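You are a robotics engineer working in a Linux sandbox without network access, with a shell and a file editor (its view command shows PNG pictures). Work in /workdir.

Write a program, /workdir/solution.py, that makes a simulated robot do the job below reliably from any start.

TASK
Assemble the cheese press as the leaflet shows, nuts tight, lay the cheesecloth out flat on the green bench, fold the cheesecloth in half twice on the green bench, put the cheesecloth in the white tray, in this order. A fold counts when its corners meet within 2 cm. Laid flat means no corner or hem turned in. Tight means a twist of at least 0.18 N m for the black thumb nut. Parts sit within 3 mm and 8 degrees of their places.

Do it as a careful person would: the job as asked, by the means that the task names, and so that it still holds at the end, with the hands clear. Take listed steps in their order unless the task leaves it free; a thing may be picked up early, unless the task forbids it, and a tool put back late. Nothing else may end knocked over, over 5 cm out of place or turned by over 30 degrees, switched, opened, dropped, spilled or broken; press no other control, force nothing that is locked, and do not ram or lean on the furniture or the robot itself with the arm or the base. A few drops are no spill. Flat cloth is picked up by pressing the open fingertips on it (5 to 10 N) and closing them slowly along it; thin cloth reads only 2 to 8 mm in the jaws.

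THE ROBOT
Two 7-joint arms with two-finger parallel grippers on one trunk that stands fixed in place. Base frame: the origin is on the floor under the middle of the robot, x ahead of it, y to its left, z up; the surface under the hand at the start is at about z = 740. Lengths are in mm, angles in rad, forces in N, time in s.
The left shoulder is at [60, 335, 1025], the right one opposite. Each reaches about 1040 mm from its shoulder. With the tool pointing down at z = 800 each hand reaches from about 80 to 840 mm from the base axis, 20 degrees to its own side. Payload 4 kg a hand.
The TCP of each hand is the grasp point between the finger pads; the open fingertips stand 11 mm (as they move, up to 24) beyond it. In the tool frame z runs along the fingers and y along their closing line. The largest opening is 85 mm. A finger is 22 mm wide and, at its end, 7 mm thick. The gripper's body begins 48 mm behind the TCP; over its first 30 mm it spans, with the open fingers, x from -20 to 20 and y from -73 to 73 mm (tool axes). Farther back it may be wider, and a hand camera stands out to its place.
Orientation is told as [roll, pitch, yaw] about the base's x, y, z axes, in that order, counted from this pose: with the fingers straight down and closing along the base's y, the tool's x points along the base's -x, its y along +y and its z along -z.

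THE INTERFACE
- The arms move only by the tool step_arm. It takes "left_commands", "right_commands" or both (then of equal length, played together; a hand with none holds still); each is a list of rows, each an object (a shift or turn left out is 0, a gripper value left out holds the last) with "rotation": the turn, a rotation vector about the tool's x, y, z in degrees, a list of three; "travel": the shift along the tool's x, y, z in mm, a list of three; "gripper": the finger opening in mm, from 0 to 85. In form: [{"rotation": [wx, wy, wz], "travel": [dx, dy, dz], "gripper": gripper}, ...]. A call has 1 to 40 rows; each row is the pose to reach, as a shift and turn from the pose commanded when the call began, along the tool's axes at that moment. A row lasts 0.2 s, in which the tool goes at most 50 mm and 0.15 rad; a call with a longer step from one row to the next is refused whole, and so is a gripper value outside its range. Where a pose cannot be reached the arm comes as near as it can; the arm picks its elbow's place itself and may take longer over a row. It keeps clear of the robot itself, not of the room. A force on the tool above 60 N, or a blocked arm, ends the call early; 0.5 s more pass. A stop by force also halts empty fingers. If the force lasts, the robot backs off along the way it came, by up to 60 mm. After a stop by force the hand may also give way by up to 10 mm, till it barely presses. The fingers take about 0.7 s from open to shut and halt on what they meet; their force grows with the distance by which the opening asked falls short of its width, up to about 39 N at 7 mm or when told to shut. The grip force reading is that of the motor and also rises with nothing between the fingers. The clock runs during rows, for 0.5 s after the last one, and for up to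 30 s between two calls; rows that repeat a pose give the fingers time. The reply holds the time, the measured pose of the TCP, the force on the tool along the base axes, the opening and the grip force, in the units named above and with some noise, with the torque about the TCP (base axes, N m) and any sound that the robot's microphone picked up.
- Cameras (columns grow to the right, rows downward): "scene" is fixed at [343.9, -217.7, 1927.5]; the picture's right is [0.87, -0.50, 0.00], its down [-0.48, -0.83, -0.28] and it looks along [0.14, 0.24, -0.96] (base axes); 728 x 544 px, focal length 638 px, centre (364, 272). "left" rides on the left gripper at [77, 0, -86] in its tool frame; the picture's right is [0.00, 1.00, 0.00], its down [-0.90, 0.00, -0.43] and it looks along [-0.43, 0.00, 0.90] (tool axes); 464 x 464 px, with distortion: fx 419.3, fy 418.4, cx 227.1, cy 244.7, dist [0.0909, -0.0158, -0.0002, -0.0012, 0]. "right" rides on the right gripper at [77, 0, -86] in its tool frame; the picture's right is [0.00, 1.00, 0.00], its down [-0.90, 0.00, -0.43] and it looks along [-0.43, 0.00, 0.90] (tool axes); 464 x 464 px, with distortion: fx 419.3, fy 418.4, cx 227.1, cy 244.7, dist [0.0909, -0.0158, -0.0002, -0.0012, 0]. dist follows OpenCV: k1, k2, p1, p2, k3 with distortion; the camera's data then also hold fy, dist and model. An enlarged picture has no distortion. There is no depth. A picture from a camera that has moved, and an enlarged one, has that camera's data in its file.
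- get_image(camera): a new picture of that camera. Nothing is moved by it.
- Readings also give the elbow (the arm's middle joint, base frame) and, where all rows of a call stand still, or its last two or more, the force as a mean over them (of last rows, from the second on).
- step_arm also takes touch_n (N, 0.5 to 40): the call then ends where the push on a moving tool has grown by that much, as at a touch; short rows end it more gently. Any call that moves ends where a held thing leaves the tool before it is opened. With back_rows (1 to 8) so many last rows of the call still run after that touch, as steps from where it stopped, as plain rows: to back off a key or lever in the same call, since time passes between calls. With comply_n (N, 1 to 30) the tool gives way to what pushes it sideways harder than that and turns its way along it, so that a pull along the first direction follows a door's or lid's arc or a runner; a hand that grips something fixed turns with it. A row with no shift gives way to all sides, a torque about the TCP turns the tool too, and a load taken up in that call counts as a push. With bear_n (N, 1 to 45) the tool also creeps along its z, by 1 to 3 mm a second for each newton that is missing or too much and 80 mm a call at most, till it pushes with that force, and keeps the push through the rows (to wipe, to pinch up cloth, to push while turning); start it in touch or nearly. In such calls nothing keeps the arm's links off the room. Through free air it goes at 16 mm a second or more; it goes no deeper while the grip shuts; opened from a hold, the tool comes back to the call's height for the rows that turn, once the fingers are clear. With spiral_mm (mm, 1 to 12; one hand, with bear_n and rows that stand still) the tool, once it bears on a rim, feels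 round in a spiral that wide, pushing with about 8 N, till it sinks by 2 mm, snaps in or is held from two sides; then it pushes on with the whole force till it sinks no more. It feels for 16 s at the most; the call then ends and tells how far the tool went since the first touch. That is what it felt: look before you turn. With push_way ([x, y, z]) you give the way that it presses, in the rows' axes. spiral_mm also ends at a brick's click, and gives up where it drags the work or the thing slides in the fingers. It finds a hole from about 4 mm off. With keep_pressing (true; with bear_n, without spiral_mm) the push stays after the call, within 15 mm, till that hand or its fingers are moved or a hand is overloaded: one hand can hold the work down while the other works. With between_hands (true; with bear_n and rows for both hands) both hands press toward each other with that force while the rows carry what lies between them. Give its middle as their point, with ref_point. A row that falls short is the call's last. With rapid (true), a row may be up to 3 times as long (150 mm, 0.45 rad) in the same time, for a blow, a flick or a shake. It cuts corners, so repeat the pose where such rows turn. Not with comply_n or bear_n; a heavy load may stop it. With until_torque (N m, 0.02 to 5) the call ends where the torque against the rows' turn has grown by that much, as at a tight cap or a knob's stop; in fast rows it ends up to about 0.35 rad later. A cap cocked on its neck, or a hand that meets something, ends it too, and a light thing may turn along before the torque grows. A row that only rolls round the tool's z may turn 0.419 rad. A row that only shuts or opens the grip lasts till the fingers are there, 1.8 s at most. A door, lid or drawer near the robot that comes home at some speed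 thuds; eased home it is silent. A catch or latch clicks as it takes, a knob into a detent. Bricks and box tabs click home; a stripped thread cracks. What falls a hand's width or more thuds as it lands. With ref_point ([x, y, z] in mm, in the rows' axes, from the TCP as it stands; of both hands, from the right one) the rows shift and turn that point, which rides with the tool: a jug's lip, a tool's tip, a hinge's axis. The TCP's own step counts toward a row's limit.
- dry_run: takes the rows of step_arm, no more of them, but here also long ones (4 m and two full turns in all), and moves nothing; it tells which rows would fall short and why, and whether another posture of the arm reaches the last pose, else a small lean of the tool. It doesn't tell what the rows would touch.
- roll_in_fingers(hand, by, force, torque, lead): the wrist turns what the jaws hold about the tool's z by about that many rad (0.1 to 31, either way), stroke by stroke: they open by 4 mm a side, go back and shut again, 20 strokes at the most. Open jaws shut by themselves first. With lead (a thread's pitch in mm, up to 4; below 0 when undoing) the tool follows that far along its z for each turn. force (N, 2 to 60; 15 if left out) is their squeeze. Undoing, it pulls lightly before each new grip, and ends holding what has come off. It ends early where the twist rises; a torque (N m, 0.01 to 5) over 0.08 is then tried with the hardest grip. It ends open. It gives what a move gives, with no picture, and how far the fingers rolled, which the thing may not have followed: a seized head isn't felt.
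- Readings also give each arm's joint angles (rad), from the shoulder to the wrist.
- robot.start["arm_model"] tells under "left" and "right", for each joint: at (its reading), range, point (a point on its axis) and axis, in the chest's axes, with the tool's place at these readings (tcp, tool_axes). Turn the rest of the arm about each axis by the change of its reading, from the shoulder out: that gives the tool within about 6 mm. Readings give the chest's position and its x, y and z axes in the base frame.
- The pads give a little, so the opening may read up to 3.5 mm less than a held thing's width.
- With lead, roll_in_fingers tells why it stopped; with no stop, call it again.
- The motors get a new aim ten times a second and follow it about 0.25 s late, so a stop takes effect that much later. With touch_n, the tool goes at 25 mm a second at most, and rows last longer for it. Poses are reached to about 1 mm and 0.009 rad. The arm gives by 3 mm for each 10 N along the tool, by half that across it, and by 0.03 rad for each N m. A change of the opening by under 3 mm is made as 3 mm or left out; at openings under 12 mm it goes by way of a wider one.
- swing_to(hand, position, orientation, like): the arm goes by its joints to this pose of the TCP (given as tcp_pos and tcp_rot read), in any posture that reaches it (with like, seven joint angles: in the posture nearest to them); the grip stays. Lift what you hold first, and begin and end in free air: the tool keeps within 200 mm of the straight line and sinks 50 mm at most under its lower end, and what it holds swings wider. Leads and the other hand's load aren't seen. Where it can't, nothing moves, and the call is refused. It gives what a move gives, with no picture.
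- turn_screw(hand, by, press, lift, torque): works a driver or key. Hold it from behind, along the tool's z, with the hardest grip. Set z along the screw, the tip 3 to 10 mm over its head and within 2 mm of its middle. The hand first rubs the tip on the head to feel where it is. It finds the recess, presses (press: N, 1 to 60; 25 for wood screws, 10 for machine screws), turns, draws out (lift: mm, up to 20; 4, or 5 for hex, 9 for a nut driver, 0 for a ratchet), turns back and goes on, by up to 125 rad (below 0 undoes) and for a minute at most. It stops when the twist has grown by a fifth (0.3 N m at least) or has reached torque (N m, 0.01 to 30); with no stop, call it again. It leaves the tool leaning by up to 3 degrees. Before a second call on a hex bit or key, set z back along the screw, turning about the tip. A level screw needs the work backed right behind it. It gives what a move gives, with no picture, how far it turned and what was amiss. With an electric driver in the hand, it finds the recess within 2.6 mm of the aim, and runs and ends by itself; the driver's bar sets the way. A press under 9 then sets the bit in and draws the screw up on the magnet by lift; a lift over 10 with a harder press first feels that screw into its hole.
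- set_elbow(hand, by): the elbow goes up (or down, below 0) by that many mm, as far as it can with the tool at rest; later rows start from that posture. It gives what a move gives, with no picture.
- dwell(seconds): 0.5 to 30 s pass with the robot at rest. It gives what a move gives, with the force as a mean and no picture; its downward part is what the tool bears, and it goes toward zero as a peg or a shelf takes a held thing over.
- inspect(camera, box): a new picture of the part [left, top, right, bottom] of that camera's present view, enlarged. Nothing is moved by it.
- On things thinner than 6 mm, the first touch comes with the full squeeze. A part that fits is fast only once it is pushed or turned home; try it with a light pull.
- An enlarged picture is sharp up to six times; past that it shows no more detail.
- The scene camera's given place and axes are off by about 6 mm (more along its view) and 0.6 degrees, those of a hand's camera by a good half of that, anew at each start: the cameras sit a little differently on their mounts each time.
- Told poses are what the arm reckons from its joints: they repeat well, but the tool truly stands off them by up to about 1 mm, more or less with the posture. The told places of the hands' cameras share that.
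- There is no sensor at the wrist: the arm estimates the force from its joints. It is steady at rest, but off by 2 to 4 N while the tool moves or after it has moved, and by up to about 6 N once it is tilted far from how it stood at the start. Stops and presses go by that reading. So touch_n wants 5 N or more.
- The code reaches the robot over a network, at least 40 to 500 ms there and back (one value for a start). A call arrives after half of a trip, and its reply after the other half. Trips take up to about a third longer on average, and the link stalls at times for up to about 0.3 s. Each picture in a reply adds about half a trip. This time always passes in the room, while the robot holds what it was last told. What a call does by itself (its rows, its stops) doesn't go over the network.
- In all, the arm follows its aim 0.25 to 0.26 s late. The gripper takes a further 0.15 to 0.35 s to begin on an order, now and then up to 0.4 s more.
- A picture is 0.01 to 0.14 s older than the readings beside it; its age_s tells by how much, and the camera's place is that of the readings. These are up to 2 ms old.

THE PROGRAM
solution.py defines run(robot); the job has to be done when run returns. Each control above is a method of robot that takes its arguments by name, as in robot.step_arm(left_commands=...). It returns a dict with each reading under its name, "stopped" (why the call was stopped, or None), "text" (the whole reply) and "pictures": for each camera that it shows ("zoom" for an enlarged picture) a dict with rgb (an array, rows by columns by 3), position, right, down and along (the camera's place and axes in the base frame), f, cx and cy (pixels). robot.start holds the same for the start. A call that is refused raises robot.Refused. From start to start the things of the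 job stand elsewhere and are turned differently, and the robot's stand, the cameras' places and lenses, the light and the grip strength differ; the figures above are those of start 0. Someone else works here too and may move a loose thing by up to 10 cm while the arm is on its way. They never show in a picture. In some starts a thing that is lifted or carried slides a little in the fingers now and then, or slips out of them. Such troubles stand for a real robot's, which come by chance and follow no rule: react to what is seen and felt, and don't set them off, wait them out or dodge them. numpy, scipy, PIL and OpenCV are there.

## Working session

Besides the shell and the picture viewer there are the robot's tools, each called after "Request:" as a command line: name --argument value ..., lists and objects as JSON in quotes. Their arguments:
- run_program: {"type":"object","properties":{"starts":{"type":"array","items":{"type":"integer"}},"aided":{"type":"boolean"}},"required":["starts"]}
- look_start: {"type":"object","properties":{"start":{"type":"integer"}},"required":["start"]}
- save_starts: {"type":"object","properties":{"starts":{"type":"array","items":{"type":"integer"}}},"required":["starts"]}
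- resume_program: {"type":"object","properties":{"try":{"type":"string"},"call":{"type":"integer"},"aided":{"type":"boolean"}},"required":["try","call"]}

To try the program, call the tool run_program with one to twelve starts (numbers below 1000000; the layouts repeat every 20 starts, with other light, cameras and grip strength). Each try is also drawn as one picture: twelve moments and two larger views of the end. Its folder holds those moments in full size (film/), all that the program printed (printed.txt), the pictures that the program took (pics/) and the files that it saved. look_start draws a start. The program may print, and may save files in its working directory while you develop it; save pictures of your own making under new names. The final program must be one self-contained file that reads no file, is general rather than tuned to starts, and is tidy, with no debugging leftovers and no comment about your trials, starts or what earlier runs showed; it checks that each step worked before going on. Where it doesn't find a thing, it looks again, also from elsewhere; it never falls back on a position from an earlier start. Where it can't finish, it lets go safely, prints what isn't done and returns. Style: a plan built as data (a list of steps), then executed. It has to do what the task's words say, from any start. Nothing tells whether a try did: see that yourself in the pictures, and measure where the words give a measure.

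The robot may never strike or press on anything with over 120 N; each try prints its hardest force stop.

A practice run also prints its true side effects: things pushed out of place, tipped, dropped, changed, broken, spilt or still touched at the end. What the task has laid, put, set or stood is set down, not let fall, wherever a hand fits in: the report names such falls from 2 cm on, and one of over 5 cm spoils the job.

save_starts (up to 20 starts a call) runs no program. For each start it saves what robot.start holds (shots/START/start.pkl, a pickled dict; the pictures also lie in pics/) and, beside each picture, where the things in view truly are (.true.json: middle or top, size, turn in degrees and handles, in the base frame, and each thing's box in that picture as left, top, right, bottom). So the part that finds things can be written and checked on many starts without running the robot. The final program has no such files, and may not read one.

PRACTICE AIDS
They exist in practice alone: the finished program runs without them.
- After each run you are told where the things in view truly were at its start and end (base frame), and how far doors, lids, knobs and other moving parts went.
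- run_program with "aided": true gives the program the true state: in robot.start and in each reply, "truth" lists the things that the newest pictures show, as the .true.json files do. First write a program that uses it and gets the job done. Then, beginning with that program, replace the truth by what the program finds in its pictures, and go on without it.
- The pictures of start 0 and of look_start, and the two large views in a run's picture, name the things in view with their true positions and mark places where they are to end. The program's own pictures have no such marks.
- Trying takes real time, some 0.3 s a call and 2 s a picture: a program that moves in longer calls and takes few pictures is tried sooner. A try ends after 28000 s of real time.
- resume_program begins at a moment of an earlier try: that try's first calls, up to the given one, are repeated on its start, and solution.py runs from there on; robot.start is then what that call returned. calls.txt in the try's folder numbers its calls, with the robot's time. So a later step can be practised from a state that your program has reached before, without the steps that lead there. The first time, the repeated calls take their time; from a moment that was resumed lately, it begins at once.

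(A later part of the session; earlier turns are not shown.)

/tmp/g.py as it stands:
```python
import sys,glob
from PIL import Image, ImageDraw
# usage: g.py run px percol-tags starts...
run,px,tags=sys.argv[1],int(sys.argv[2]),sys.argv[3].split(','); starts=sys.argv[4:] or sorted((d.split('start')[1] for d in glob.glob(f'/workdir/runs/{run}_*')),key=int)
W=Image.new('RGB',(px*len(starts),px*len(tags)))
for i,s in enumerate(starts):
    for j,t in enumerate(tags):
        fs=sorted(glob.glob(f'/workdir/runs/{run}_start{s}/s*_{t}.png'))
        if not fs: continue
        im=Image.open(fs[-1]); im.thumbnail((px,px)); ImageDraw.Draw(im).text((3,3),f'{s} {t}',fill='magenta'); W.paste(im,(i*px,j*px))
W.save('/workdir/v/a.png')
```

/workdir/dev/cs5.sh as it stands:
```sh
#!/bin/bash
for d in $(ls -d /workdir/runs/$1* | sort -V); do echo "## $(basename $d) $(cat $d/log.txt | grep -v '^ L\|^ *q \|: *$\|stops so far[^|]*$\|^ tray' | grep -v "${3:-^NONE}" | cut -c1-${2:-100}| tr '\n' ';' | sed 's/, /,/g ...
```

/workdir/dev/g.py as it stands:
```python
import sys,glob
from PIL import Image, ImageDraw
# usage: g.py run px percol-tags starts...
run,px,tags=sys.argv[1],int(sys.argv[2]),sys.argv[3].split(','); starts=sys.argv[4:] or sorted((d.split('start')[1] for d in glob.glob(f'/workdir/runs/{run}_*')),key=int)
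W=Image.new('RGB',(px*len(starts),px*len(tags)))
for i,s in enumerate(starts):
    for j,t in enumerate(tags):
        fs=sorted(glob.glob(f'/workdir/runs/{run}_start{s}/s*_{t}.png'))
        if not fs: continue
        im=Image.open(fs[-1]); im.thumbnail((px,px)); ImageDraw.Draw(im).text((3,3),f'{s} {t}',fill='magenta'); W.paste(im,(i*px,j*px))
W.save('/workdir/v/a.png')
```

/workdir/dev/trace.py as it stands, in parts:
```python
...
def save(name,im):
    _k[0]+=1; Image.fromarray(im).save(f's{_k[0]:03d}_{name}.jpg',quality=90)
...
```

Request:
run_program --starts '[20,21,23,24,27,28,29]' --aided true

```text
start 20: the program ran to its end; ended at 211 s after 95 calls; force stops 0; side effects: none; picture: runs/068_start20/film.png
truly, at the start (base frame, mm): cheese press base middle [691.0, 265.0, 810.0], turned 153.0 degrees; cheese hoop middle [528.0, 439.0, 774.0], turned -159.0 degrees; wooden follower middle [490.0, 300.0, 784.0], turned -90.0 degrees; press bar middle [380.0, 360.0, 766.0], turned -90.0 degrees; black thumb nut middle [342.0, 231.0, 753.0], turned 102.0 degrees; black thumb nut middle [532.0, 227.0, 757.0], turned 11.0 degrees; cheesecloth middle [504.0, -19.0, 748.0], its own corners [[641.0, -134.0, 741.0], [645.0, 66.0, 741.0], [355.0, 63.0, 741.0], [389.0, -156.0, 742.0]], 61% lying open; green bench top [713.0, -120.0, 740.0], turned -90.0 degrees; cloth tray top [678.0, -311.0, 744.0], turned -81.0 degrees; press parts board middle [450.0, 325.0, 748.0], turned -90.0 degrees; white tray middle [678.0, -311.0, 755.0], turned -81.0 degrees
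truly, at the end (base frame, mm): cheese press base middle [691.0, 265.0, 810.0], turned 153.0 degrees; cheese hoop middle [528.0, 439.0, 774.0], turned -159.0 degrees; wooden follower middle [490.0, 300.0, 784.0], turned -90.0 degrees; press bar middle [380.0, 360.0, 766.0], turned -90.0 degrees; black thumb nut middle [342.0, 231.0, 753.0], turned 102.0 degrees; black thumb nut middle [532.0, 227.0, 757.0], turned 11.0 degrees; cheesecloth middle [486.0, 1.0, 741.0], its own corners [[635.0, -160.0, 741.0], [654.0, 152.0, 741.0], [341.0, 153.0, 743.0], [339.0, -142.0, 746.0]], 97% lying open; green bench top [713.0, -120.0, 740.0], turned -90.0 degrees; cloth tray top [678.0, -311.0, 744.0], turned -81.0 degrees; brown shorts middle [711.0, -582.0, 772.0], its own corners (two of the hem, then the upper outer ends) [[668.0, -543.0, 741.0], [688.0, -650.0, 741.0], [716.0, -661.0, 763.0], [625.0, -550.0, 741.0]], the middle of its top edge [724.0, -662.0, 791.0], 21% lying open; press parts board middle [450.0, 325.0, 748.0], turned -90.0 degrees

start 21: the program ran to its end; ended at 282 s after 118 calls; force stops 0; side effects: none; picture: runs/068_start21/film.png
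truly, at the start (base frame, mm): cheese press base middle [638.0, 226.0, 810.0], turned -113.0 degrees; cheese hoop middle [452.0, 393.0, 775.0], turned -155.0 degrees; wooden follower middle [431.0, 252.0, 784.0], turned -91.0 degrees; press bar middle [323.0, 341.0, 765.0], turned -119.0 degrees; black thumb nut middle [369.0, 179.0, 757.0], turned 23.0 degrees; black thumb nut middle [480.0, 176.0, 757.0], turned -160.0 degrees; cheesecloth middle [454.0, -79.0, 750.0], its own corners [[569.0, -177.0, 741.0], [595.0, -12.0, 741.0], [317.0, 18.0, 741.0], [318.0, -195.0, 741.0]], 56% lying open; green bench top [663.0, -170.0, 740.0], turned -90.0 degrees; cloth tray top [523.0, -358.0, 744.0], turned -74.0 degrees; press parts board middle [392.0, 278.0, 748.0], turned -91.0 degrees; white tray middle [523.0, -358.0, 755.0], turned -74.0 degrees
truly, at the end (base frame, mm): cheese press base middle [638.0, 226.0, 810.0], turned -113.0 degrees; cheese hoop middle [452.0, 393.0, 775.0], turned -155.0 degrees; wooden follower middle [431.0, 252.0, 784.0], turned -91.0 degrees; press bar middle [323.0, 341.0, 765.0], turned -119.0 degrees; black thumb nut middle [369.0, 179.0, 757.0], turned 23.0 degrees; black thumb nut middle [480.0, 176.0, 757.0], turned -160.0 degrees; cheesecloth middle [436.0, -54.0, 758.0], its own corners [[414.0, -26.0, 744.0], [420.0, -27.0, 741.0], [369.0, 9.0, 741.0], [405.0, -66.0, 741.0]], 18% lying open; green bench top [663.0, -170.0, 740.0], turned -90.0 degrees; cloth tray top [522.0, -358.0, 744.0], turned -73.0 degrees; brown shorts middle [661.0, -632.0, 772.0], its own corners (two of the hem, then the upper outer ends) [[618.0, -593.0, 741.0], [638.0, -700.0, 741.0], [666.0, -711.0, 763.0], [575.0, -600.0, 741.0]], the middle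 of its top edge [674.0, -712.0, 791.0], 21% lying open; white tray middle [522.0, -358.0, 755.0], turned -73.0 degrees; press parts board middle [392.0, 278.0, 748.0], turned -91.0 degrees

start 23: the program ran to its end; ended at 268 s after 111 calls; force stops 0; side effects: none; picture: runs/068_start23/film.png
truly, at the start (base frame, mm): cheese press base middle [660.0, 356.0, 810.0], turned 41.0 degrees; cheese hoop middle [461.0, 489.0, 774.0], turned -166.0 degrees; wooden follower middle [446.0, 358.0, 784.0], turned -77.0 degrees; press bar middle [324.0, 395.0, 766.0], turned -87.0 degrees; black thumb nut middle [386.0, 221.0, 753.0], turned 114.0 degrees; black thumb nut middle [453.0, 243.0, 757.0], turned -112.0 degrees; cheesecloth middle [492.0, 28.0, 748.0], its own corners [[625.0, -88.0, 741.0], [639.0, 96.0, 741.0], [346.0, 119.0, 741.0], [368.0, -100.0, 741.0]], 59% lying open; green bench top [663.0, -70.0, 740.0], turned -90.0 degrees; cloth tray top [585.0, -265.0, 744.0], turned -82.0 degrees; press parts board middle [396.0, 364.0, 748.0], turned -87.0 degrees; white tray middle [585.0, -265.0, 755.0], turned -82.0 degrees
truly, at the end (base frame, mm): cheese press base middle [660.0, 356.0, 810.0], turned 41.0 degrees; cheese hoop middle [461.0, 489.0, 774.0], turned -166.0 degrees; wooden follower middle [446.0, 358.0, 784.0], turned -77.0 degrees; press bar middle [324.0, 395.0, 766.0], turned -87.0 degrees; black thumb nut middle [386.0, 221.0, 753.0], turned 114.0 degrees; black thumb nut middle [453.0, 243.0, 757.0], turned -112.0 degrees; cheesecloth middle [454.0, -21.0, 755.0], its own corners [[431.0, -35.0, 741.0], [446.0, 0.0, 742.0], [449.0, 12.0, 740.0], [443.0, -34.0, 741.0]], 19% lying open; green bench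 top [663.0, -70.0, 740.0], turned -90.0 degrees; cloth tray top [586.0, -272.0, 744.0], turned -83.0 degrees; brown shorts middle [660.0, -532.0, 772.0], its own corners (two of the hem, then the upper outer ends) [[618.0, -493.0, 741.0], [638.0, -600.0, 741.0], [666.0, -611.0, 763.0], [575.0, -500.0, 741.0]], the middle of its top edge [674.0, -612.0, 791.0], 21% lying open; press parts board middle [396.0, 364.0, 748.0], turned -87.0 degrees

start 24: the program ran to its end; ended at 308 s after 121 calls; force stops 0; side effects: none; picture: runs/068_start24/film.png
truly, at the start (base frame, mm): cheese press base middle [595.0, 347.0, 810.0], turned 71.0 degrees; cheese hoop middle [392.0, 456.0, 775.0], turned -137.0 degrees; wooden follower middle [355.0, 326.0, 784.0], turned 59.0 degrees; press bar middle [272.0, 364.0, 766.0], turned -92.0 degrees; black thumb nut middle [427.0, 194.0, 757.0], turned -164.0 degrees; black thumb nut middle [244.0, 205.0, 757.0], turned 128.0 degrees; cheesecloth middle [427.0, -9.0, 749.0], its own corners [[565.0, -77.0, 741.0], [561.0, 83.0, 741.0], [267.0, 54.0, 741.0], [328.0, -158.0, 741.0]], 58% lying open; green bench top [613.0, -120.0, 740.0], turned -90.0 degrees; cloth tray top [564.0, -308.0, 744.0], turned -107.0 degrees; press parts board middle [341.0, 327.0, 748.0], turned -92.0 degrees; white tray middle [564.0, -308.0, 755.0], turned -107.0 degrees
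truly, at the end (base frame, mm): cheese press base middle [595.0, 347.0, 810.0], turned 71.0 degrees; cheese hoop middle [392.0, 456.0, 775.0], turned -137.0 degrees; wooden follower middle [355.0, 326.0, 784.0], turned 59.0 degrees; press bar middle [272.0, 364.0, 766.0], turned -92.0 degrees; black thumb nut middle [427.0, 194.0, 757.0], turned -164.0 degrees; black thumb nut middle [244.0, 205.0, 757.0], turned 128.0 degrees; cheesecloth middle [560.0, -277.0, 752.0], its own corners [[592.0, -170.0, 783.0], [580.0, -173.0, 782.0], [643.0, -251.0, 751.0], [642.0, -227.0, 747.0]], 29% lying open; green bench top [613.0, -120.0, 740.0], turned -90.0 degrees; cloth tray top [569.0, -310.0, 744.0], turned -109.0 degrees; brown shorts middle [611.0, -582.0, 772.0], its own corners (two of the hem, then the upper outer ends) [[568.0, -543.0, 741.0], [588.0, -649.0, 741.0], [616.0, -661.0, 763.0], [525.0, -550.0, 741.0]], the middle of its top edge [625.0, -662.0, 791.0], 21% lying open; press parts board middle [341.0, 327.0, 748.0], turned -92.0 degrees; white tray middle [569.0, -310.0, 755.0], turned -109.0 degrees

start 27: the program ran to its end; ended at 239 s after 111 calls; force stops 0; side effects: none; picture: runs/068_start27/film.png
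truly, at the start (base frame, mm): cheese press base middle [595.0, 396.0, 810.0], turned -108.0 degrees; cheese hoop middle [421.0, 423.0, 775.0], turned -99.0 degrees; wooden follower middle [403.0, 315.0, 784.0], turned -99.0 degrees; press bar middle [304.0, 392.0, 766.0], turned -99.0 degrees; black thumb nut middle [275.0, 232.0, 757.0], turned -114.0 degrees; black thumb nut middle [350.0, 242.0, 757.0], turned -99.0 degrees; cheesecloth middle [403.0, 36.0, 749.0], its own corners [[534.0, -72.0, 741.0], [548.0, 107.0, 741.0], [256.0, 120.0, 741.0], [285.0, -97.0, 741.0]], 57% lying open; green bench top [613.0, -70.0, 740.0], turned -90.0 degrees; cloth tray top [479.0, -266.0, 744.0], turned -94.0 degrees; press parts board middle [368.0, 346.0, 748.0], turned -99.0 degrees; white tray middle [479.0, -266.0, 755.0], turned -94.0 degrees
truly, at the end (base frame, mm): cheese press base middle [595.0, 396.0, 810.0], turned -108.0 degrees; cheese hoop middle [421.0, 423.0, 775.0], turned -99.0 degrees; wooden follower middle [403.0, 315.0, 784.0], turned -99.0 degrees; press bar middle [304.0, 392.0, 766.0], turned -99.0 degrees; black thumb nut middle [275.0, 232.0, 757.0], turned -114.0 degrees; black thumb nut middle [350.0, 242.0, 757.0], turned -99.0 degrees; cheesecloth middle [446.0, 20.0, 756.0], its own corners [[392.0, 12.0, 741.0], [417.0, 40.0, 741.0], [406.0, 37.0, 741.0], [402.0, -29.0, 741.0]], 21% lying open; green bench top [613.0, -70.0, 740.0], turned -90.0 degrees; cloth tray top [481.0, -271.0, 744.0], turned -95.0 degrees; brown shorts middle [610.0, -533.0, 772.0], its own corners (two of the hem, then the upper outer ends) [[568.0, -494.0, 741.0], [588.0, -600.0, 741.0], [616.0, -611.0, 763.0], [524.0, -502.0, 741.0]], the middle of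 its top edge [625.0, -613.0, 791.0], 21% lying open; press parts board middle [368.0, 346.0, 748.0], turned -99.0 degrees

start 28: the program ran to its end; ended at 284 s after 120 calls; force stops 0; side effects: none; picture: runs/068_start28/film.png
truly, at the start (base frame, mm): cheese press base middle [740.0, 286.0, 810.0], turned -23.0 degrees; cheese hoop middle [543.0, 405.0, 775.0], turned 86.0 degrees; wooden follower middle [540.0, 263.0, 784.0], turned -92.0 degrees; press bar middle [467.0, 310.0, 762.0], turned -91.0 degrees; black thumb nut middle [409.0, 295.0, 757.0], turned -133.0 degrees; black thumb nut middle [411.0, 220.0, 757.0], turned -156.0 degrees; cheesecloth middle [646.0, -13.0, 748.0], its own corners [[751.0, -153.0, 741.0], [801.0, 35.0, 741.0], [515.0, 97.0, 741.0], [509.0, -127.0, 741.0]], 58% lying open; green bench top [763.0, -170.0, 740.0], turned -90.0 degrees; cloth tray top [673.0, -319.0, 744.0], turned -78.0 degrees; press parts board middle [501.0, 289.0, 748.0], turned -92.0 degrees; white tray middle [673.0, -319.0, 755.0], turned -78.0 degrees
truly, at the end (base frame, mm): cheese press base middle [740.0, 286.0, 810.0], turned -23.0 degrees; cheese hoop middle [543.0, 405.0, 775.0], turned 86.0 degrees; wooden follower middle [540.0, 263.0, 784.0], turned -92.0 degrees; press bar middle [467.0, 310.0, 762.0], turned -91.0 degrees; black thumb nut middle [409.0, 295.0, 757.0], turned -133.0 degrees; black thumb nut middle [411.0, 220.0, 757.0], turned -156.0 degrees; cheesecloth middle [500.0, -30.0, 757.0], its own corners [[491.0, -44.0, 742.0], [492.0, -34.0, 741.0], [437.0, 7.0, 741.0], [494.0, -92.0, 741.0]], 20% lying open; green bench top [763.0, -170.0, 740.0], turned -90.0 degrees; cloth tray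 top [672.0, -323.0, 744.0], turned -77.0 degrees; brown shorts middle [761.0, -632.0, 772.0], its own corners (two of the hem, then the upper outer ends) [[718.0, -593.0, 741.0], [738.0, -700.0, 741.0], [766.0, -711.0, 763.0], [675.0, -600.0, 741.0]], the middle of its top edge [774.0, -712.0, 791.0], 21% lying open; press parts board middle [501.0, 289.0, 748.0], turned -92.0 degrees

start 29: the program ran to its end; ended at 358 s after 149 calls; force stops 0; side effects: none; picture: runs/068_start29/film.png
truly, at the start (base frame, mm): cheese press base middle [694.0, 291.0, 810.0], turned -84.0 degrees; cheese hoop middle [481.0, 450.0, 775.0], turned -41.0 degrees; wooden follower middle [569.0, 319.0, 781.0], turned -85.0 degrees; press bar middle [380.0, 360.0, 766.0], turned -90.0 degrees; black thumb nut middle [396.0, 196.0, 757.0], turned -101.0 degrees; black thumb nut middle [497.0, 249.0, 757.0], turned -93.0 degrees; cheesecloth middle [608.0, -14.0, 750.0], its own corners [[738.0, -99.0, 741.0], [752.0, 70.0, 741.0], [458.0, 71.0, 741.0], [495.0, -148.0, 741.0]], 59% lying open; green bench top [713.0, -120.0, 740.0], turned -90.0 degrees; cloth tray top [625.0, -311.0, 744.0], turned -99.0 degrees; press parts board middle [450.0, 325.0, 748.0], turned -90.0 degrees; white tray middle [625.0, -311.0, 755.0], turned -99.0 degrees
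truly, at the end (base frame, mm): cheese press base middle [694.0, 291.0, 810.0], turned -84.0 degrees; cheese hoop middle [481.0, 450.0, 775.0], turned -41.0 degrees; wooden follower middle [569.0, 319.0, 781.0], turned -85.0 degrees; press bar middle [380.0, 360.0, 766.0], turned -90.0 degrees; black thumb nut middle [396.0, 196.0, 757.0], turned -101.0 degrees; black thumb nut middle [497.0, 249.0, 757.0], turned -93.0 degrees; cheesecloth middle [626.0, -344.0, 750.0], its own corners [[576.0, -252.0, 745.0], [561.0, -265.0, 749.0], [534.0, -288.0, 745.0], [615.0, -246.0, 754.0]], 29% lying open; green bench top [713.0, -120.0, 740.0], turned -90.0 degrees; cloth tray top [620.0, -343.0, 744.0], turned -99.0 degrees; brown shorts middle [711.0, -582.0, 772.0], its own corners (two of the hem, then the upper outer ends) [[668.0, -543.0, 741.0], [688.0, -650.0, 741.0], [716.0, -661.0, 763.0], [625.0, -550.0, 741.0]], the middle of its top edge [724.0, -662.0, 791.0], 21% lying open; press parts board middle [450.0, 325.0, 748.0], turned -90.0 degrees; white tray middle [620.0, -343.0, 755.0], turned -99.0 degrees
```

```bash
cd /workdir; dev/cs5.sh 068 110 | cut -c1-1300; python3 dev/g.py 068 200 hang,pre,free,deep,level,laid,zF2,zT
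```

```text
## 068_start20 V {} {}; g 1.6 1.6; g 1.6 1.6;lay the cloth out flat: the cloth does not lie flat; g 2.0 2.0; g 2.0 2.0;lay the cloth out flat: the cloth does not lie flat;Not done: lay the cloth out flat; fold the cloth in half; fold the cloth in half again; put the cloth in the t; 
## 068_start21 V {'pre': 0,'gap': 30,'drop': 50,'inb': 14} {'crease': True}; g 2.1 2.1; g 2.1 2.1;F0 [311,311] K [160,-158] [163,158] [-157,149] [-152,-162] 0.99; g 1.5 1.5; g 1.5 1.5; #77 step_arm: left hand out of reach,: row 4 (row 4: joint 6 at its end (1 ;F1 [156,317] miss [2,-2,-1] [1,2,0] gap [0,0]; g 4.4 2.5; g 2.5 2.5; hang x [-20,-30,-71,-59] y [-2,4,4,-6] z [53,53,88,87]; H 229.0; free x [6,4,-20,-11] y [24,31,17,3] z [49,50,68,58]; deep x [10,8,-16,-8] y [27,34,22,7] z [49,50,68,57]; g 2.5 0.0;fold the cloth in half again: the right hand does not hold the cloth;Not done: fold the cloth in half again; put the cloth in the tray; 
## 068_start23 V {'pre': 0,'drop': 20,'inb': 8,'tilt': 0.45} {'opening': 50,'force': 7,'outside': 7}; g 2.0 1.6; g 2.0 1.6;F0 [314,310] K [159,-155] [161,160] [-157,149] [-150,-162] 0.98; g 2.0 2.4; g 2.0 2.4;F1 [156,318] miss [-1,3,0] [3,1,-1] gap [0,0]; g 8.8 5.2; g 8.0 5.2; hang x [-72,-64,-66,-64] y [-2,22,22,-1] z [83,83,87,86]; H 229.0; pre x [-81,-69,-70,-81] y [-1,4,13,-2] z [82,80,84,87]; free x [-3,1,-7,-2] y [-11,-9,27,-14] z [46,46,59,48]; deep x [0,3,-3,1] y [-13,-10,22,-15] z [46,46,58,48]; g 2.8 0.0;fold the cloth in half again: the right hand does not hold the cloth;Not done: fold the cloth in half again; put the cloth in the tray; 
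## 068_start24 V {'pre': 20,'drop': 16,'inb': 10,'tilt': 0.3,'stand': True} {}; g 2.0 1.5; g 2.0 1.5;F0 [314,314] K [159,-157] [162,154] [-157,147] [-152,-161] 0.99; g 2.0 2.0; g 2.0 2.0;F1 [157,321] miss [2,-4,-2] [1,-5,0] gap [0,0]; g 4.8 2.0; g 2.4 2.0; hang x [-20,-22,-62,-59] y [1,22,13,-6] z [51,53,90,89]; H 229.0; pre x [-7,16,-27,-39] y [31,43,33,-1] z [54,58,81,71]; free x [15,22,-17,-8] y [41,47,49,32] z [55,59,84,72]; deep x [18,22,-15,6] y [40,47,53,26] z [55,59,85,69]; g 2.4 1.5; level x [4,1,-37,-34] y [20,29,30,-32] z [46,49,80,78]; laid x [-9,-12,-52,-28] y [109,117,93,84] z [1,2,1,3]; off x [-8,-10,-51,-27] y [108,116,92,83] z [1,2,1,2];F2 [162,158] SPREAD 47/47 x [15,11,-25,-1] y [11,18,-12,-17] z [1,2,1,2];top 773.0; over x [-48,-52,-89,-64] y [84,91,61,57] z [1,2,1,2]; sp x [147,151,113,124] y [-77,-76,-36,-52] z [1,1,1,2]; g 2.0; g 2.0;T [148,175] SPREAD 100/105 x [-21,-34,28,27] y [36,33,-46,-22] z [43,42,11,7];Done: the press is assembled and the folded cloth lies in the tray.; 
## 068_start27 V {'opening': 72,'pre': 16,'drop': 10,'inb': 10} {'opening': 26,'force': 5,'thickness': 4}; g 1.6 1.1; g 1.6 1.1;F0 [313,310] K [159,-156] [161,159] [-155,151] [-151,-161] 0.98; g 1.9 1.9; g 1.9 1.9;F1 [155,315] miss [3,-3,0] [-1,-2,-1] gap [0,0]; g 2.7 2.4; g 2.7 2.4; hang x [-48,-66,-65,-58] y [-7,22,28,-5] z [76,90,93,94]; H 218.0; pre x [-30,-50,-48,-42] y [-6,14,21,-6] z [65,75,77,79]; free x [-7,-2,-6,-19] y [-3,22,27,-44] z [56,57,70,79]; deep x [-6,-3,-7,-16] y [-3,24,29,-47] z [56,57,70,79]; g 2.7 0.0;fold the cloth in half again: the right hand does not hold the cloth;Not done: fold the cloth in half again; put the cloth in the tray; 
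## 068_start28 V {'opening': 60,'pre': 10,'drop': 20,'inb': 10,'tilt': 0.3} {'opening': 36,'force': 12,'where': 55}; g 2.3 2.1; g 2.3 2.1;F0 [314,310] K [160,-156] [161,157] [-156,149] [-152,-163] 0.98; g 2.1 2.1; g 2.1 2.1; #77 step_arm: right hand out of reach,: row 4 (row 4: joint 6 at its end (1;F1 [156,318] miss [0,0,-3] [1,-3,-1] gap [0,0]; g 9.9 11.3; g 9.9 3.2; hang x [-70,-76,-79,-68] y [-1,-2,3,-11] z [77,96,95,79]; H 224.0; pre x [-55,-71,-65,-44] y [-16,6,10,-22] z [70,88,88,73]; free x [12,7,-22,35] y [-4,-1,19,-57] z [35,39,67,64]; deep x [14,8,-23,42] y [-5,-3,19,-58] z [35,39,68,64]; g 9.9 0.0;fold the cloth in half again: the right hand does not hold the cloth;Not done: fold the cloth in half again; put the cloth in the tray; 
## 068_start29 V {'pre': 10,'tilt': 0.45,'one': True} {'opening': 50,'force': 10,'outside': 7,'sweep': False}; g 1.6 1.3; #28 step_arm: stopped in row 4 (right hand): the held thing left the tool; g 1.6 0.4;lay the cloth out flat: the right hand does not hold the cloth; g 1.6 2.9; g 1.6 1.6;F0 [310,311] K [160,-156] [152,156] [-157,147] [-153,-163] 0.98; g 2.0 1.6; g 2.0 1.6;F1 [158,319] miss [0,0,-3] [2,-2,-1] gap [0,0]; g 3.2 2.3; g 2.9 2.3; hang x [-75,-64,-75,-76] y [-9,0,0,-13] z [86,86,100,95]; H 229.0; pre x [-58,-56,-67,-64] y [-10,6,10,-15] z [77,79,92,88]; free x [22,1,-4,31] y [-43,-18,15,-50] z [62,67,71,67]; laid x [25,0,-37,40] y [87,105,100,84] z [1,3,1,1]; #124 step_arm: left hand out of reach,: row 3 (row 3: the arm would meet th; off x [28,-3,-43,41] y [86,101,95,80] z [1,5,1,1]; #127 step_arm: left hand out of reach,: row 2 (row 2: the arm would meet th;F2 [142,147] SPREAD 85/85 x [23,-10,-49,36] y [-2,9,-1,-6] z [1,5,1,1];top 774.0; g 6.8; sp x [-16,-65,-81,15] y [50,37,20,52] z [1,5,3,5]; g 2.9; g 2.9;T [172,157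] SPREAD 91/92 x [2,-10,-32,40] y [11,-4,-32,24] z [5,9,5,14];Done: the press is assembled and the folded cloth lies in the tray.; 
```

View /workdir/v/a.png

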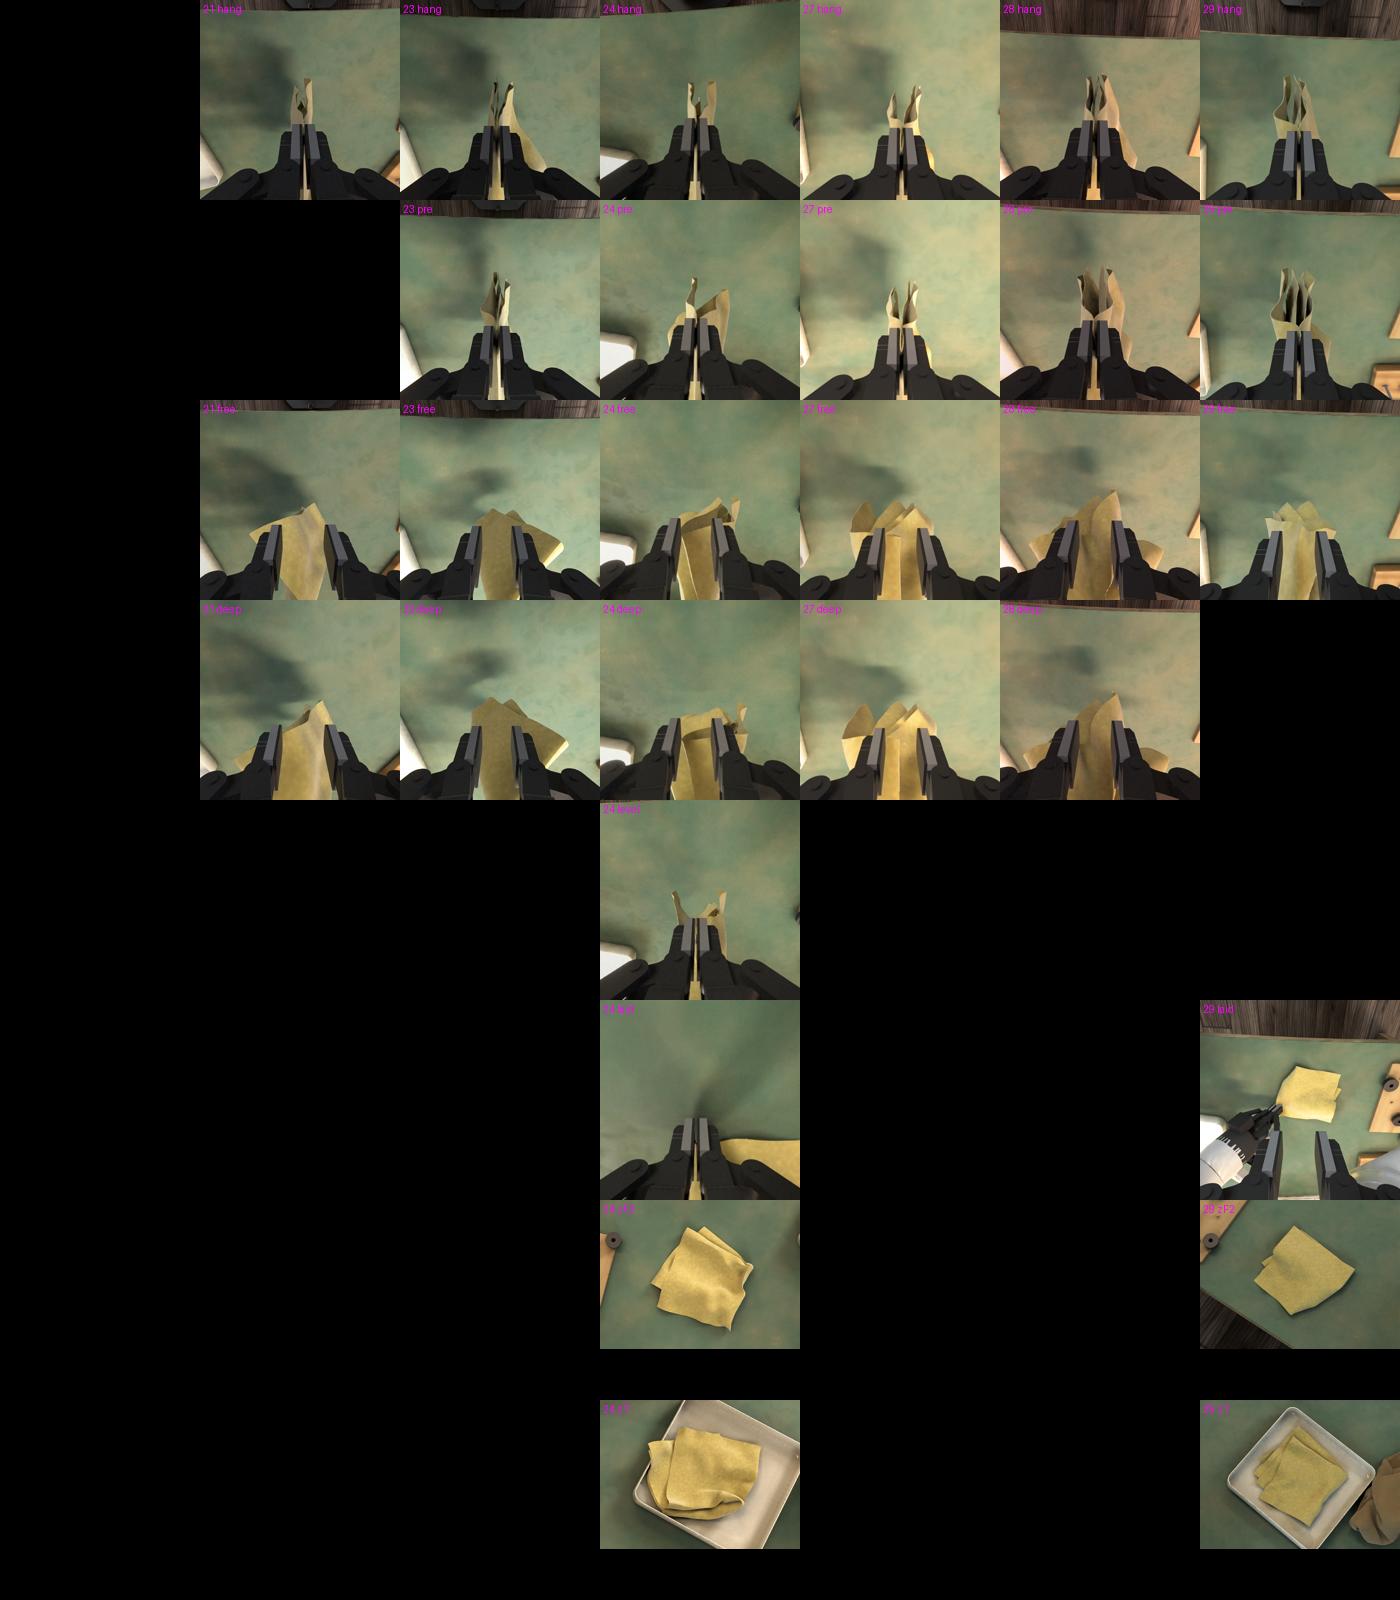

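```bash
cd /workdir; for r in 058 059 060 061 062 063 064 065 066; do for d in runs/${r}_*; do grep -h "^F2\|^T " $d/log.txt 2>/dev/null| cut -c1-120 | tr '\n' ';' | sed "s/, /,/g; s/^/$(basename $d) /"; echo; done; done | grep F2; ls runs/068_start20/ ; python3 - <<'E'
from PIL import Image
import glob
fs=sorted(glob.glob('/workdir/runs/068_start20/s*.png'))
W=Image.new('RGB',(400*4,400*2))
for i,f in enumerate(fs[:8]):
    im=Image.open(f); im.thumbnail((400,400)); W.paste(im,(i%4*400,i//4*400))
W.save('/workdir/v/b.png')
E
```

```text
058_start18 F2 [85,113] SPREAD 79/80 x [23,-20,11,-14] y [-48,8,19,21] z [5,1,1,18];
058_start19 F2 [159,146] SPREAD 12/21 x [1,-5,-2,6] y [-5,-1,2,4] z [20,1,1,17];T [156,152] SPREAD 8/18 x [-1,-3,-1,5] y [-1,-1,0,1] z [23,5,5,21];
058_start22 F2 [168,153] SPREAD 39/39 x [-17,6,20,-10] y [-6,1,2,3] z [4,2,1,11];T [171,155] SPREAD 54/54 x [-23,5,22,-4] y [-20,6,10,4] z [5,7,6,20];
058_start26 F2 [158,149] SPREAD 30/34 x [-11,4,9,-1] y [-10,5,13,-8] z [17,2,1,17];T [162,153] SPREAD 22/27 x [-10,1,10,-1] y [-5,5,6,-6] z [21,6,6,21];
058_start32 F2 [88,107] SPREAD 37/37 x [20,5,-8,-17] y [9,-16,4,2] z [17,1,1,17];
058_start73 F2 [165,154] SPREAD 29/35 x [-9,16,3,-10] y [-11,2,8,1] z [20,0,1,10];T [167,154] SPREAD 24/30 x [-9,12,5,-8] y [-7,3,6,-2] z [23,5,6,17];
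059_start18 F2 [182,159] SPREAD 51/54 x [-1,27,-4,-23] y [8,-4,-12,8] z [17,1,1,19];T [180,163] SPREAD 47/49 x [-16,29,1,-14] y [-13,0,-2,15] z [6,5,5,23];
059_start22 F2 [167,160] SPREAD 23/30 x [-7,14,0,-7] y [-2,-2,-2,6] z [21,0,1,17];T [169,166] SPREAD 36/38 x [-16,15,1,0] y [-17,1,1,16] z [20,4,5,20];
059_start25 F2 [159,164] SPREAD 128/128 x [27,-11,-7,-8] y [-79,17,18,44] z [5,1,1,12];
059_start26 F2 [159,150] SPREAD 15/24 x [2,-2,-8,8] y [-1,1,-1,1] z [23,1,1,16];T [154,151] SPREAD 18/22 x [-6,2,-5,9] y [-7,6,-2,4] z [16,5,5,22];
059_start32 F2 [160,135] SPREAD 33/33 x [2,-2,-3,3] y [-22,10,9,4] z [8,1,1,15];T [170,154] SPREAD 40/43 x [-23,4,3,15] y [0,-5,-8,14] z [5,5,5,19];
059_start73 F2 [161,155] SPREAD 36/38 x [1,7,-13,6] y [-25,9,6,10] z [19,1,1,24];T [164,153] SPREAD 34/39 x [0,5,-15,11] y [-23,9,5,9] z [26,5,5,25];
061_start18 F2 [175,159] SPREAD 40/45 x [-8,25,-8,-10] y [-9,0,-10,19] z [17,1,1,22];T [176,165] SPREAD 44/45 x [-10,27,-7,-10] y [-10,-1,-13,23] z [17,4,5,11];
061_start19 F2 [162,154] SPREAD 8/15 x [-1,2,1,-1] y [1,-4,0,3] z [15,1,1,14];T [158,151] SPREAD 8/16 x [-3,4,1,-2] y [1,-3,0,2] z [19,5,5,18];
061_start25 F2 [164,159] SPREAD 33/34 x [1,12,-7,-5] y [-16,-1,-1,17] z [27,1,1,21];T [164,149] SPREAD 31/38 x [-3,12,-6,-3] y [-20,7,6,6] z [27,5,5,29];
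061_start26 F2 [168,142] SPREAD 179/179 x [100,-30,-39,-31] y [-80,7,33,40] z [11,1,1,18];T [167,156] SPREAD 37/42 x [9,0,-7,-2] y [9,-25,3,12] z [10,4,5,23];
061_start32 F2 [159,140] SPREAD 27/31 x [3,2,-13,7] y [8,-7,-10,8] z [17,1,1,16];T [163,160] SPREAD 32/34 x [-7,10,-4,2] y [12,-13,-15,16] z [20,4,5,18];
061_start73 F2 [172,159] SPREAD 38/41 x [-4,19,-1,-13] y [5,-13,0,7] z [5,2,1,16];T [175,162] SPREAD 55/55 x [-26,25,6,-5] y [-24,-3,13,13] z [5,5,5,30];
063_start18 F2 [161,168] SPREAD 35/37 x [-4,3,4,-3] y [13,-17,-13,17] z [14,1,1,13];T [160,169] SPREAD 34/36 x [-4,2,4,-3] y [13,-16,-14,17] z [19,5,5,17];
063_start19 F2 [160,154] SPREAD 14/23 x [-7,2,3,2] y [-4,1,6,-3] z [19,1,1,18];T [160,155] SPREAD 16/23 x [-8,2,3,3] y [-6,3,5,-2] z [22,5,5,21];
063_start22 F2 [162,155] SPREAD 13/20 x [-7,6,4,-3] y [2,1,1,-4] z [8,1,1,18];T [159,152] SPREAD 9/16 x [-6,3,2,1] y [0,-1,-4,4] z [10,5,5,19];
063_start25 F2 [165,162] SPREAD 34/34 x [12,-2,0,-10] y [11,-19,-1,9] z [7,1,1,14];T [167,156] SPREAD 28/30 x [13,-2,0,-11] y [7,-17,3,8] z [14,5,5,19];
063_start26 F2 [158,146] SPREAD 46/48 x [-9,4,2,3] y [-30,4,11,14] z [23,1,1,17];T [158,160] SPREAD 42/42 x [-14,7,4,3] y [-23,0,7,16] z [26,5,5,22];
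063_start32 F2 [161,156] SPREAD 19/27 x [8,-3,-2,-3] y [7,-8,-5,7] z [21,1,1,11];T [162,155] SPREAD 9/22 x [-6,2,3,0] y [0,-2,-1,3] z [25,5,6,17];
063_start73 F2 [162,153] SPREAD 10/19 x [-6,3,4,-2] y [-1,-3,2,2] z [17,1,1,17];T [160,152] SPREAD 15/23 x [-7,4,5,-1] y [-4,1,4,-1] z [22,5,5,22];
064_start18 F2 [158,150] SPREAD 11/30 x [-3,1,0,3] y [5,-3,-6,4] z [31,2,3,16];T [158,157] SPREAD 25/30 x [-5,2,-4,7] y [3,-1,-12,10] z [21,6,6,23];
064_start19 F2 [157,155] SPREAD 16/18 x [-1,-3,-2,6] y [2,-6,-2,7] z [7,1,1,10];T [155,157] SPREAD 19/19 x [-7,1,1,5] y [-9,0,4,5] z [14,5,5,19];
064_start22 F2 [160,154] SPREAD 19/28 x [-4,1,2,1] y [-10,1,8,1] z [22,1,1,21];T [159,149] SPREAD 15/23 x [-5,2,2,1] y [-9,3,5,1] z [23,5,5,23];
064_start26 F2 [157,151] SPREAD 38/46 x [-5,-5,-8,18] y [-11,-8,-1,19] z [28,1,1,1];T [159,163] SPREAD 48/48 x [-12,0,-4,16] y [-11,-12,-4,28] z [21,5,5,18];
064_start32 F2 [156,145] SPREAD 22/36 x [-9,5,3,0] y [9,-7,-9,7] z [29,1,1,16];T [162,168] SPREAD 34/35 x [-13,5,7,0] y [12,-13,-16,17] z [13,5,6,18];
064_start73 F2 [157,145] SPREAD 172/172 x [97,-35,-35,-27] y [-78,17,21,41] z [14,1,1,18];T [156,141] SPREAD 148/149 x [84,-30,-27,-27] y [-72,23,23,26] z [16,5,6,27];
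calls.txt
film
film.png
log.txt
pics
printed.txt
s01_z.pkl
s01_z.png
s02_z.pkl
s02_z.png
s03_z.pkl
s03_z.png
s04_z.pkl
s04_z.png
s05_z.pkl
s05_z.png
s06_z.pkl
s06_z.png
s07_z.pkl
s07_z.png
s08_z.pkl
s08_z.png
s09_z.pkl
s09_z.png
s10_z.pkl
s10_z.png
solution.py
```

View /workdir/v/b.png

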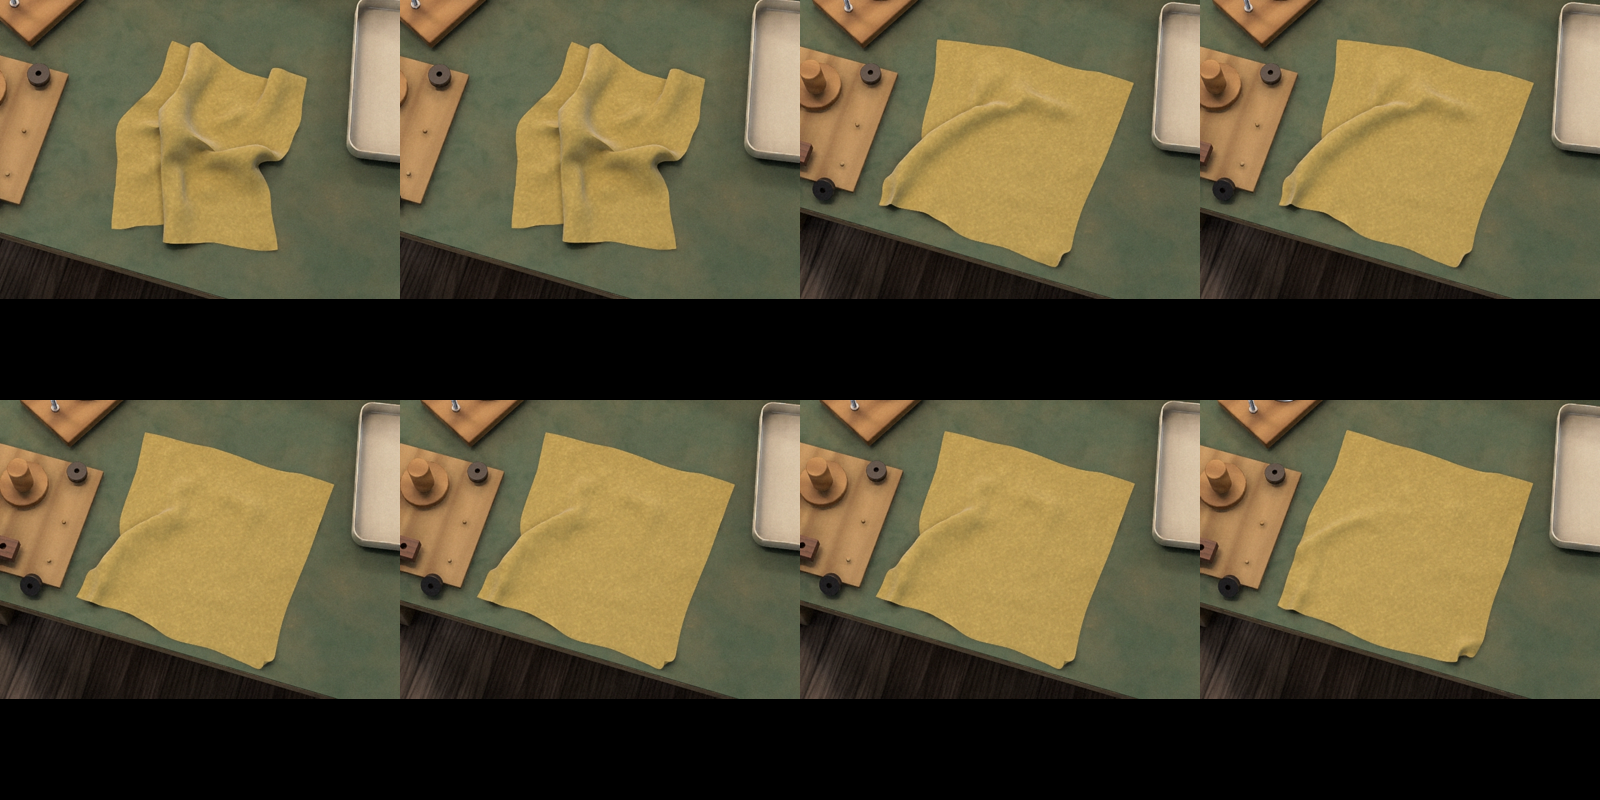

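```bash
cd /workdir; python3 - <<'E'
from PIL import Image, ImageDraw
import glob
rows=[('067','tent',[18,19,22,26,32,73]),('067','hang',[18,19,22,26,32,73]),('068','hang',[21,23,24,27,28,29])]
W=Image.new('RGB',(330*6,400*3))
for j,(r,t,S) in enumerate(rows):
    for i,s in enumerate(S):
        im=Image.open(glob.glob(f'/workdir/runs/{r}_start{s}/s*_{t}.png')[0]).crop((145,150,310,350)).resize((330,400),Image.LANCZOS)
        ImageDraw.Draw(im).text((3,3),f'{r} {s} {t}',fill='magenta'); W.paste(im,(i*330,j*400))
W.save('/workdir/v/b.png')
E
grep -n "def fingertip" -A6 dev/*.py | head -12
```

```text
dev/25_models.py:74:def fingertip(gap):
dev/25_models.py-75-    """How far the fingertips stand beyond the TCP at this opening."""
dev/25_models.py-76-    return float(np.interp(gap, [0, 20, 40, 60, 85], [24.3, 23.8, 22.2, 18.8, 11.0]))
dev/25_models.py-77-
dev/25_models.py-78-
dev/25_models.py-79-def fingers(gap):
dev/25_models.py-80-    """The fingers and their knuckles in the tool's frame, a little too large."""
```

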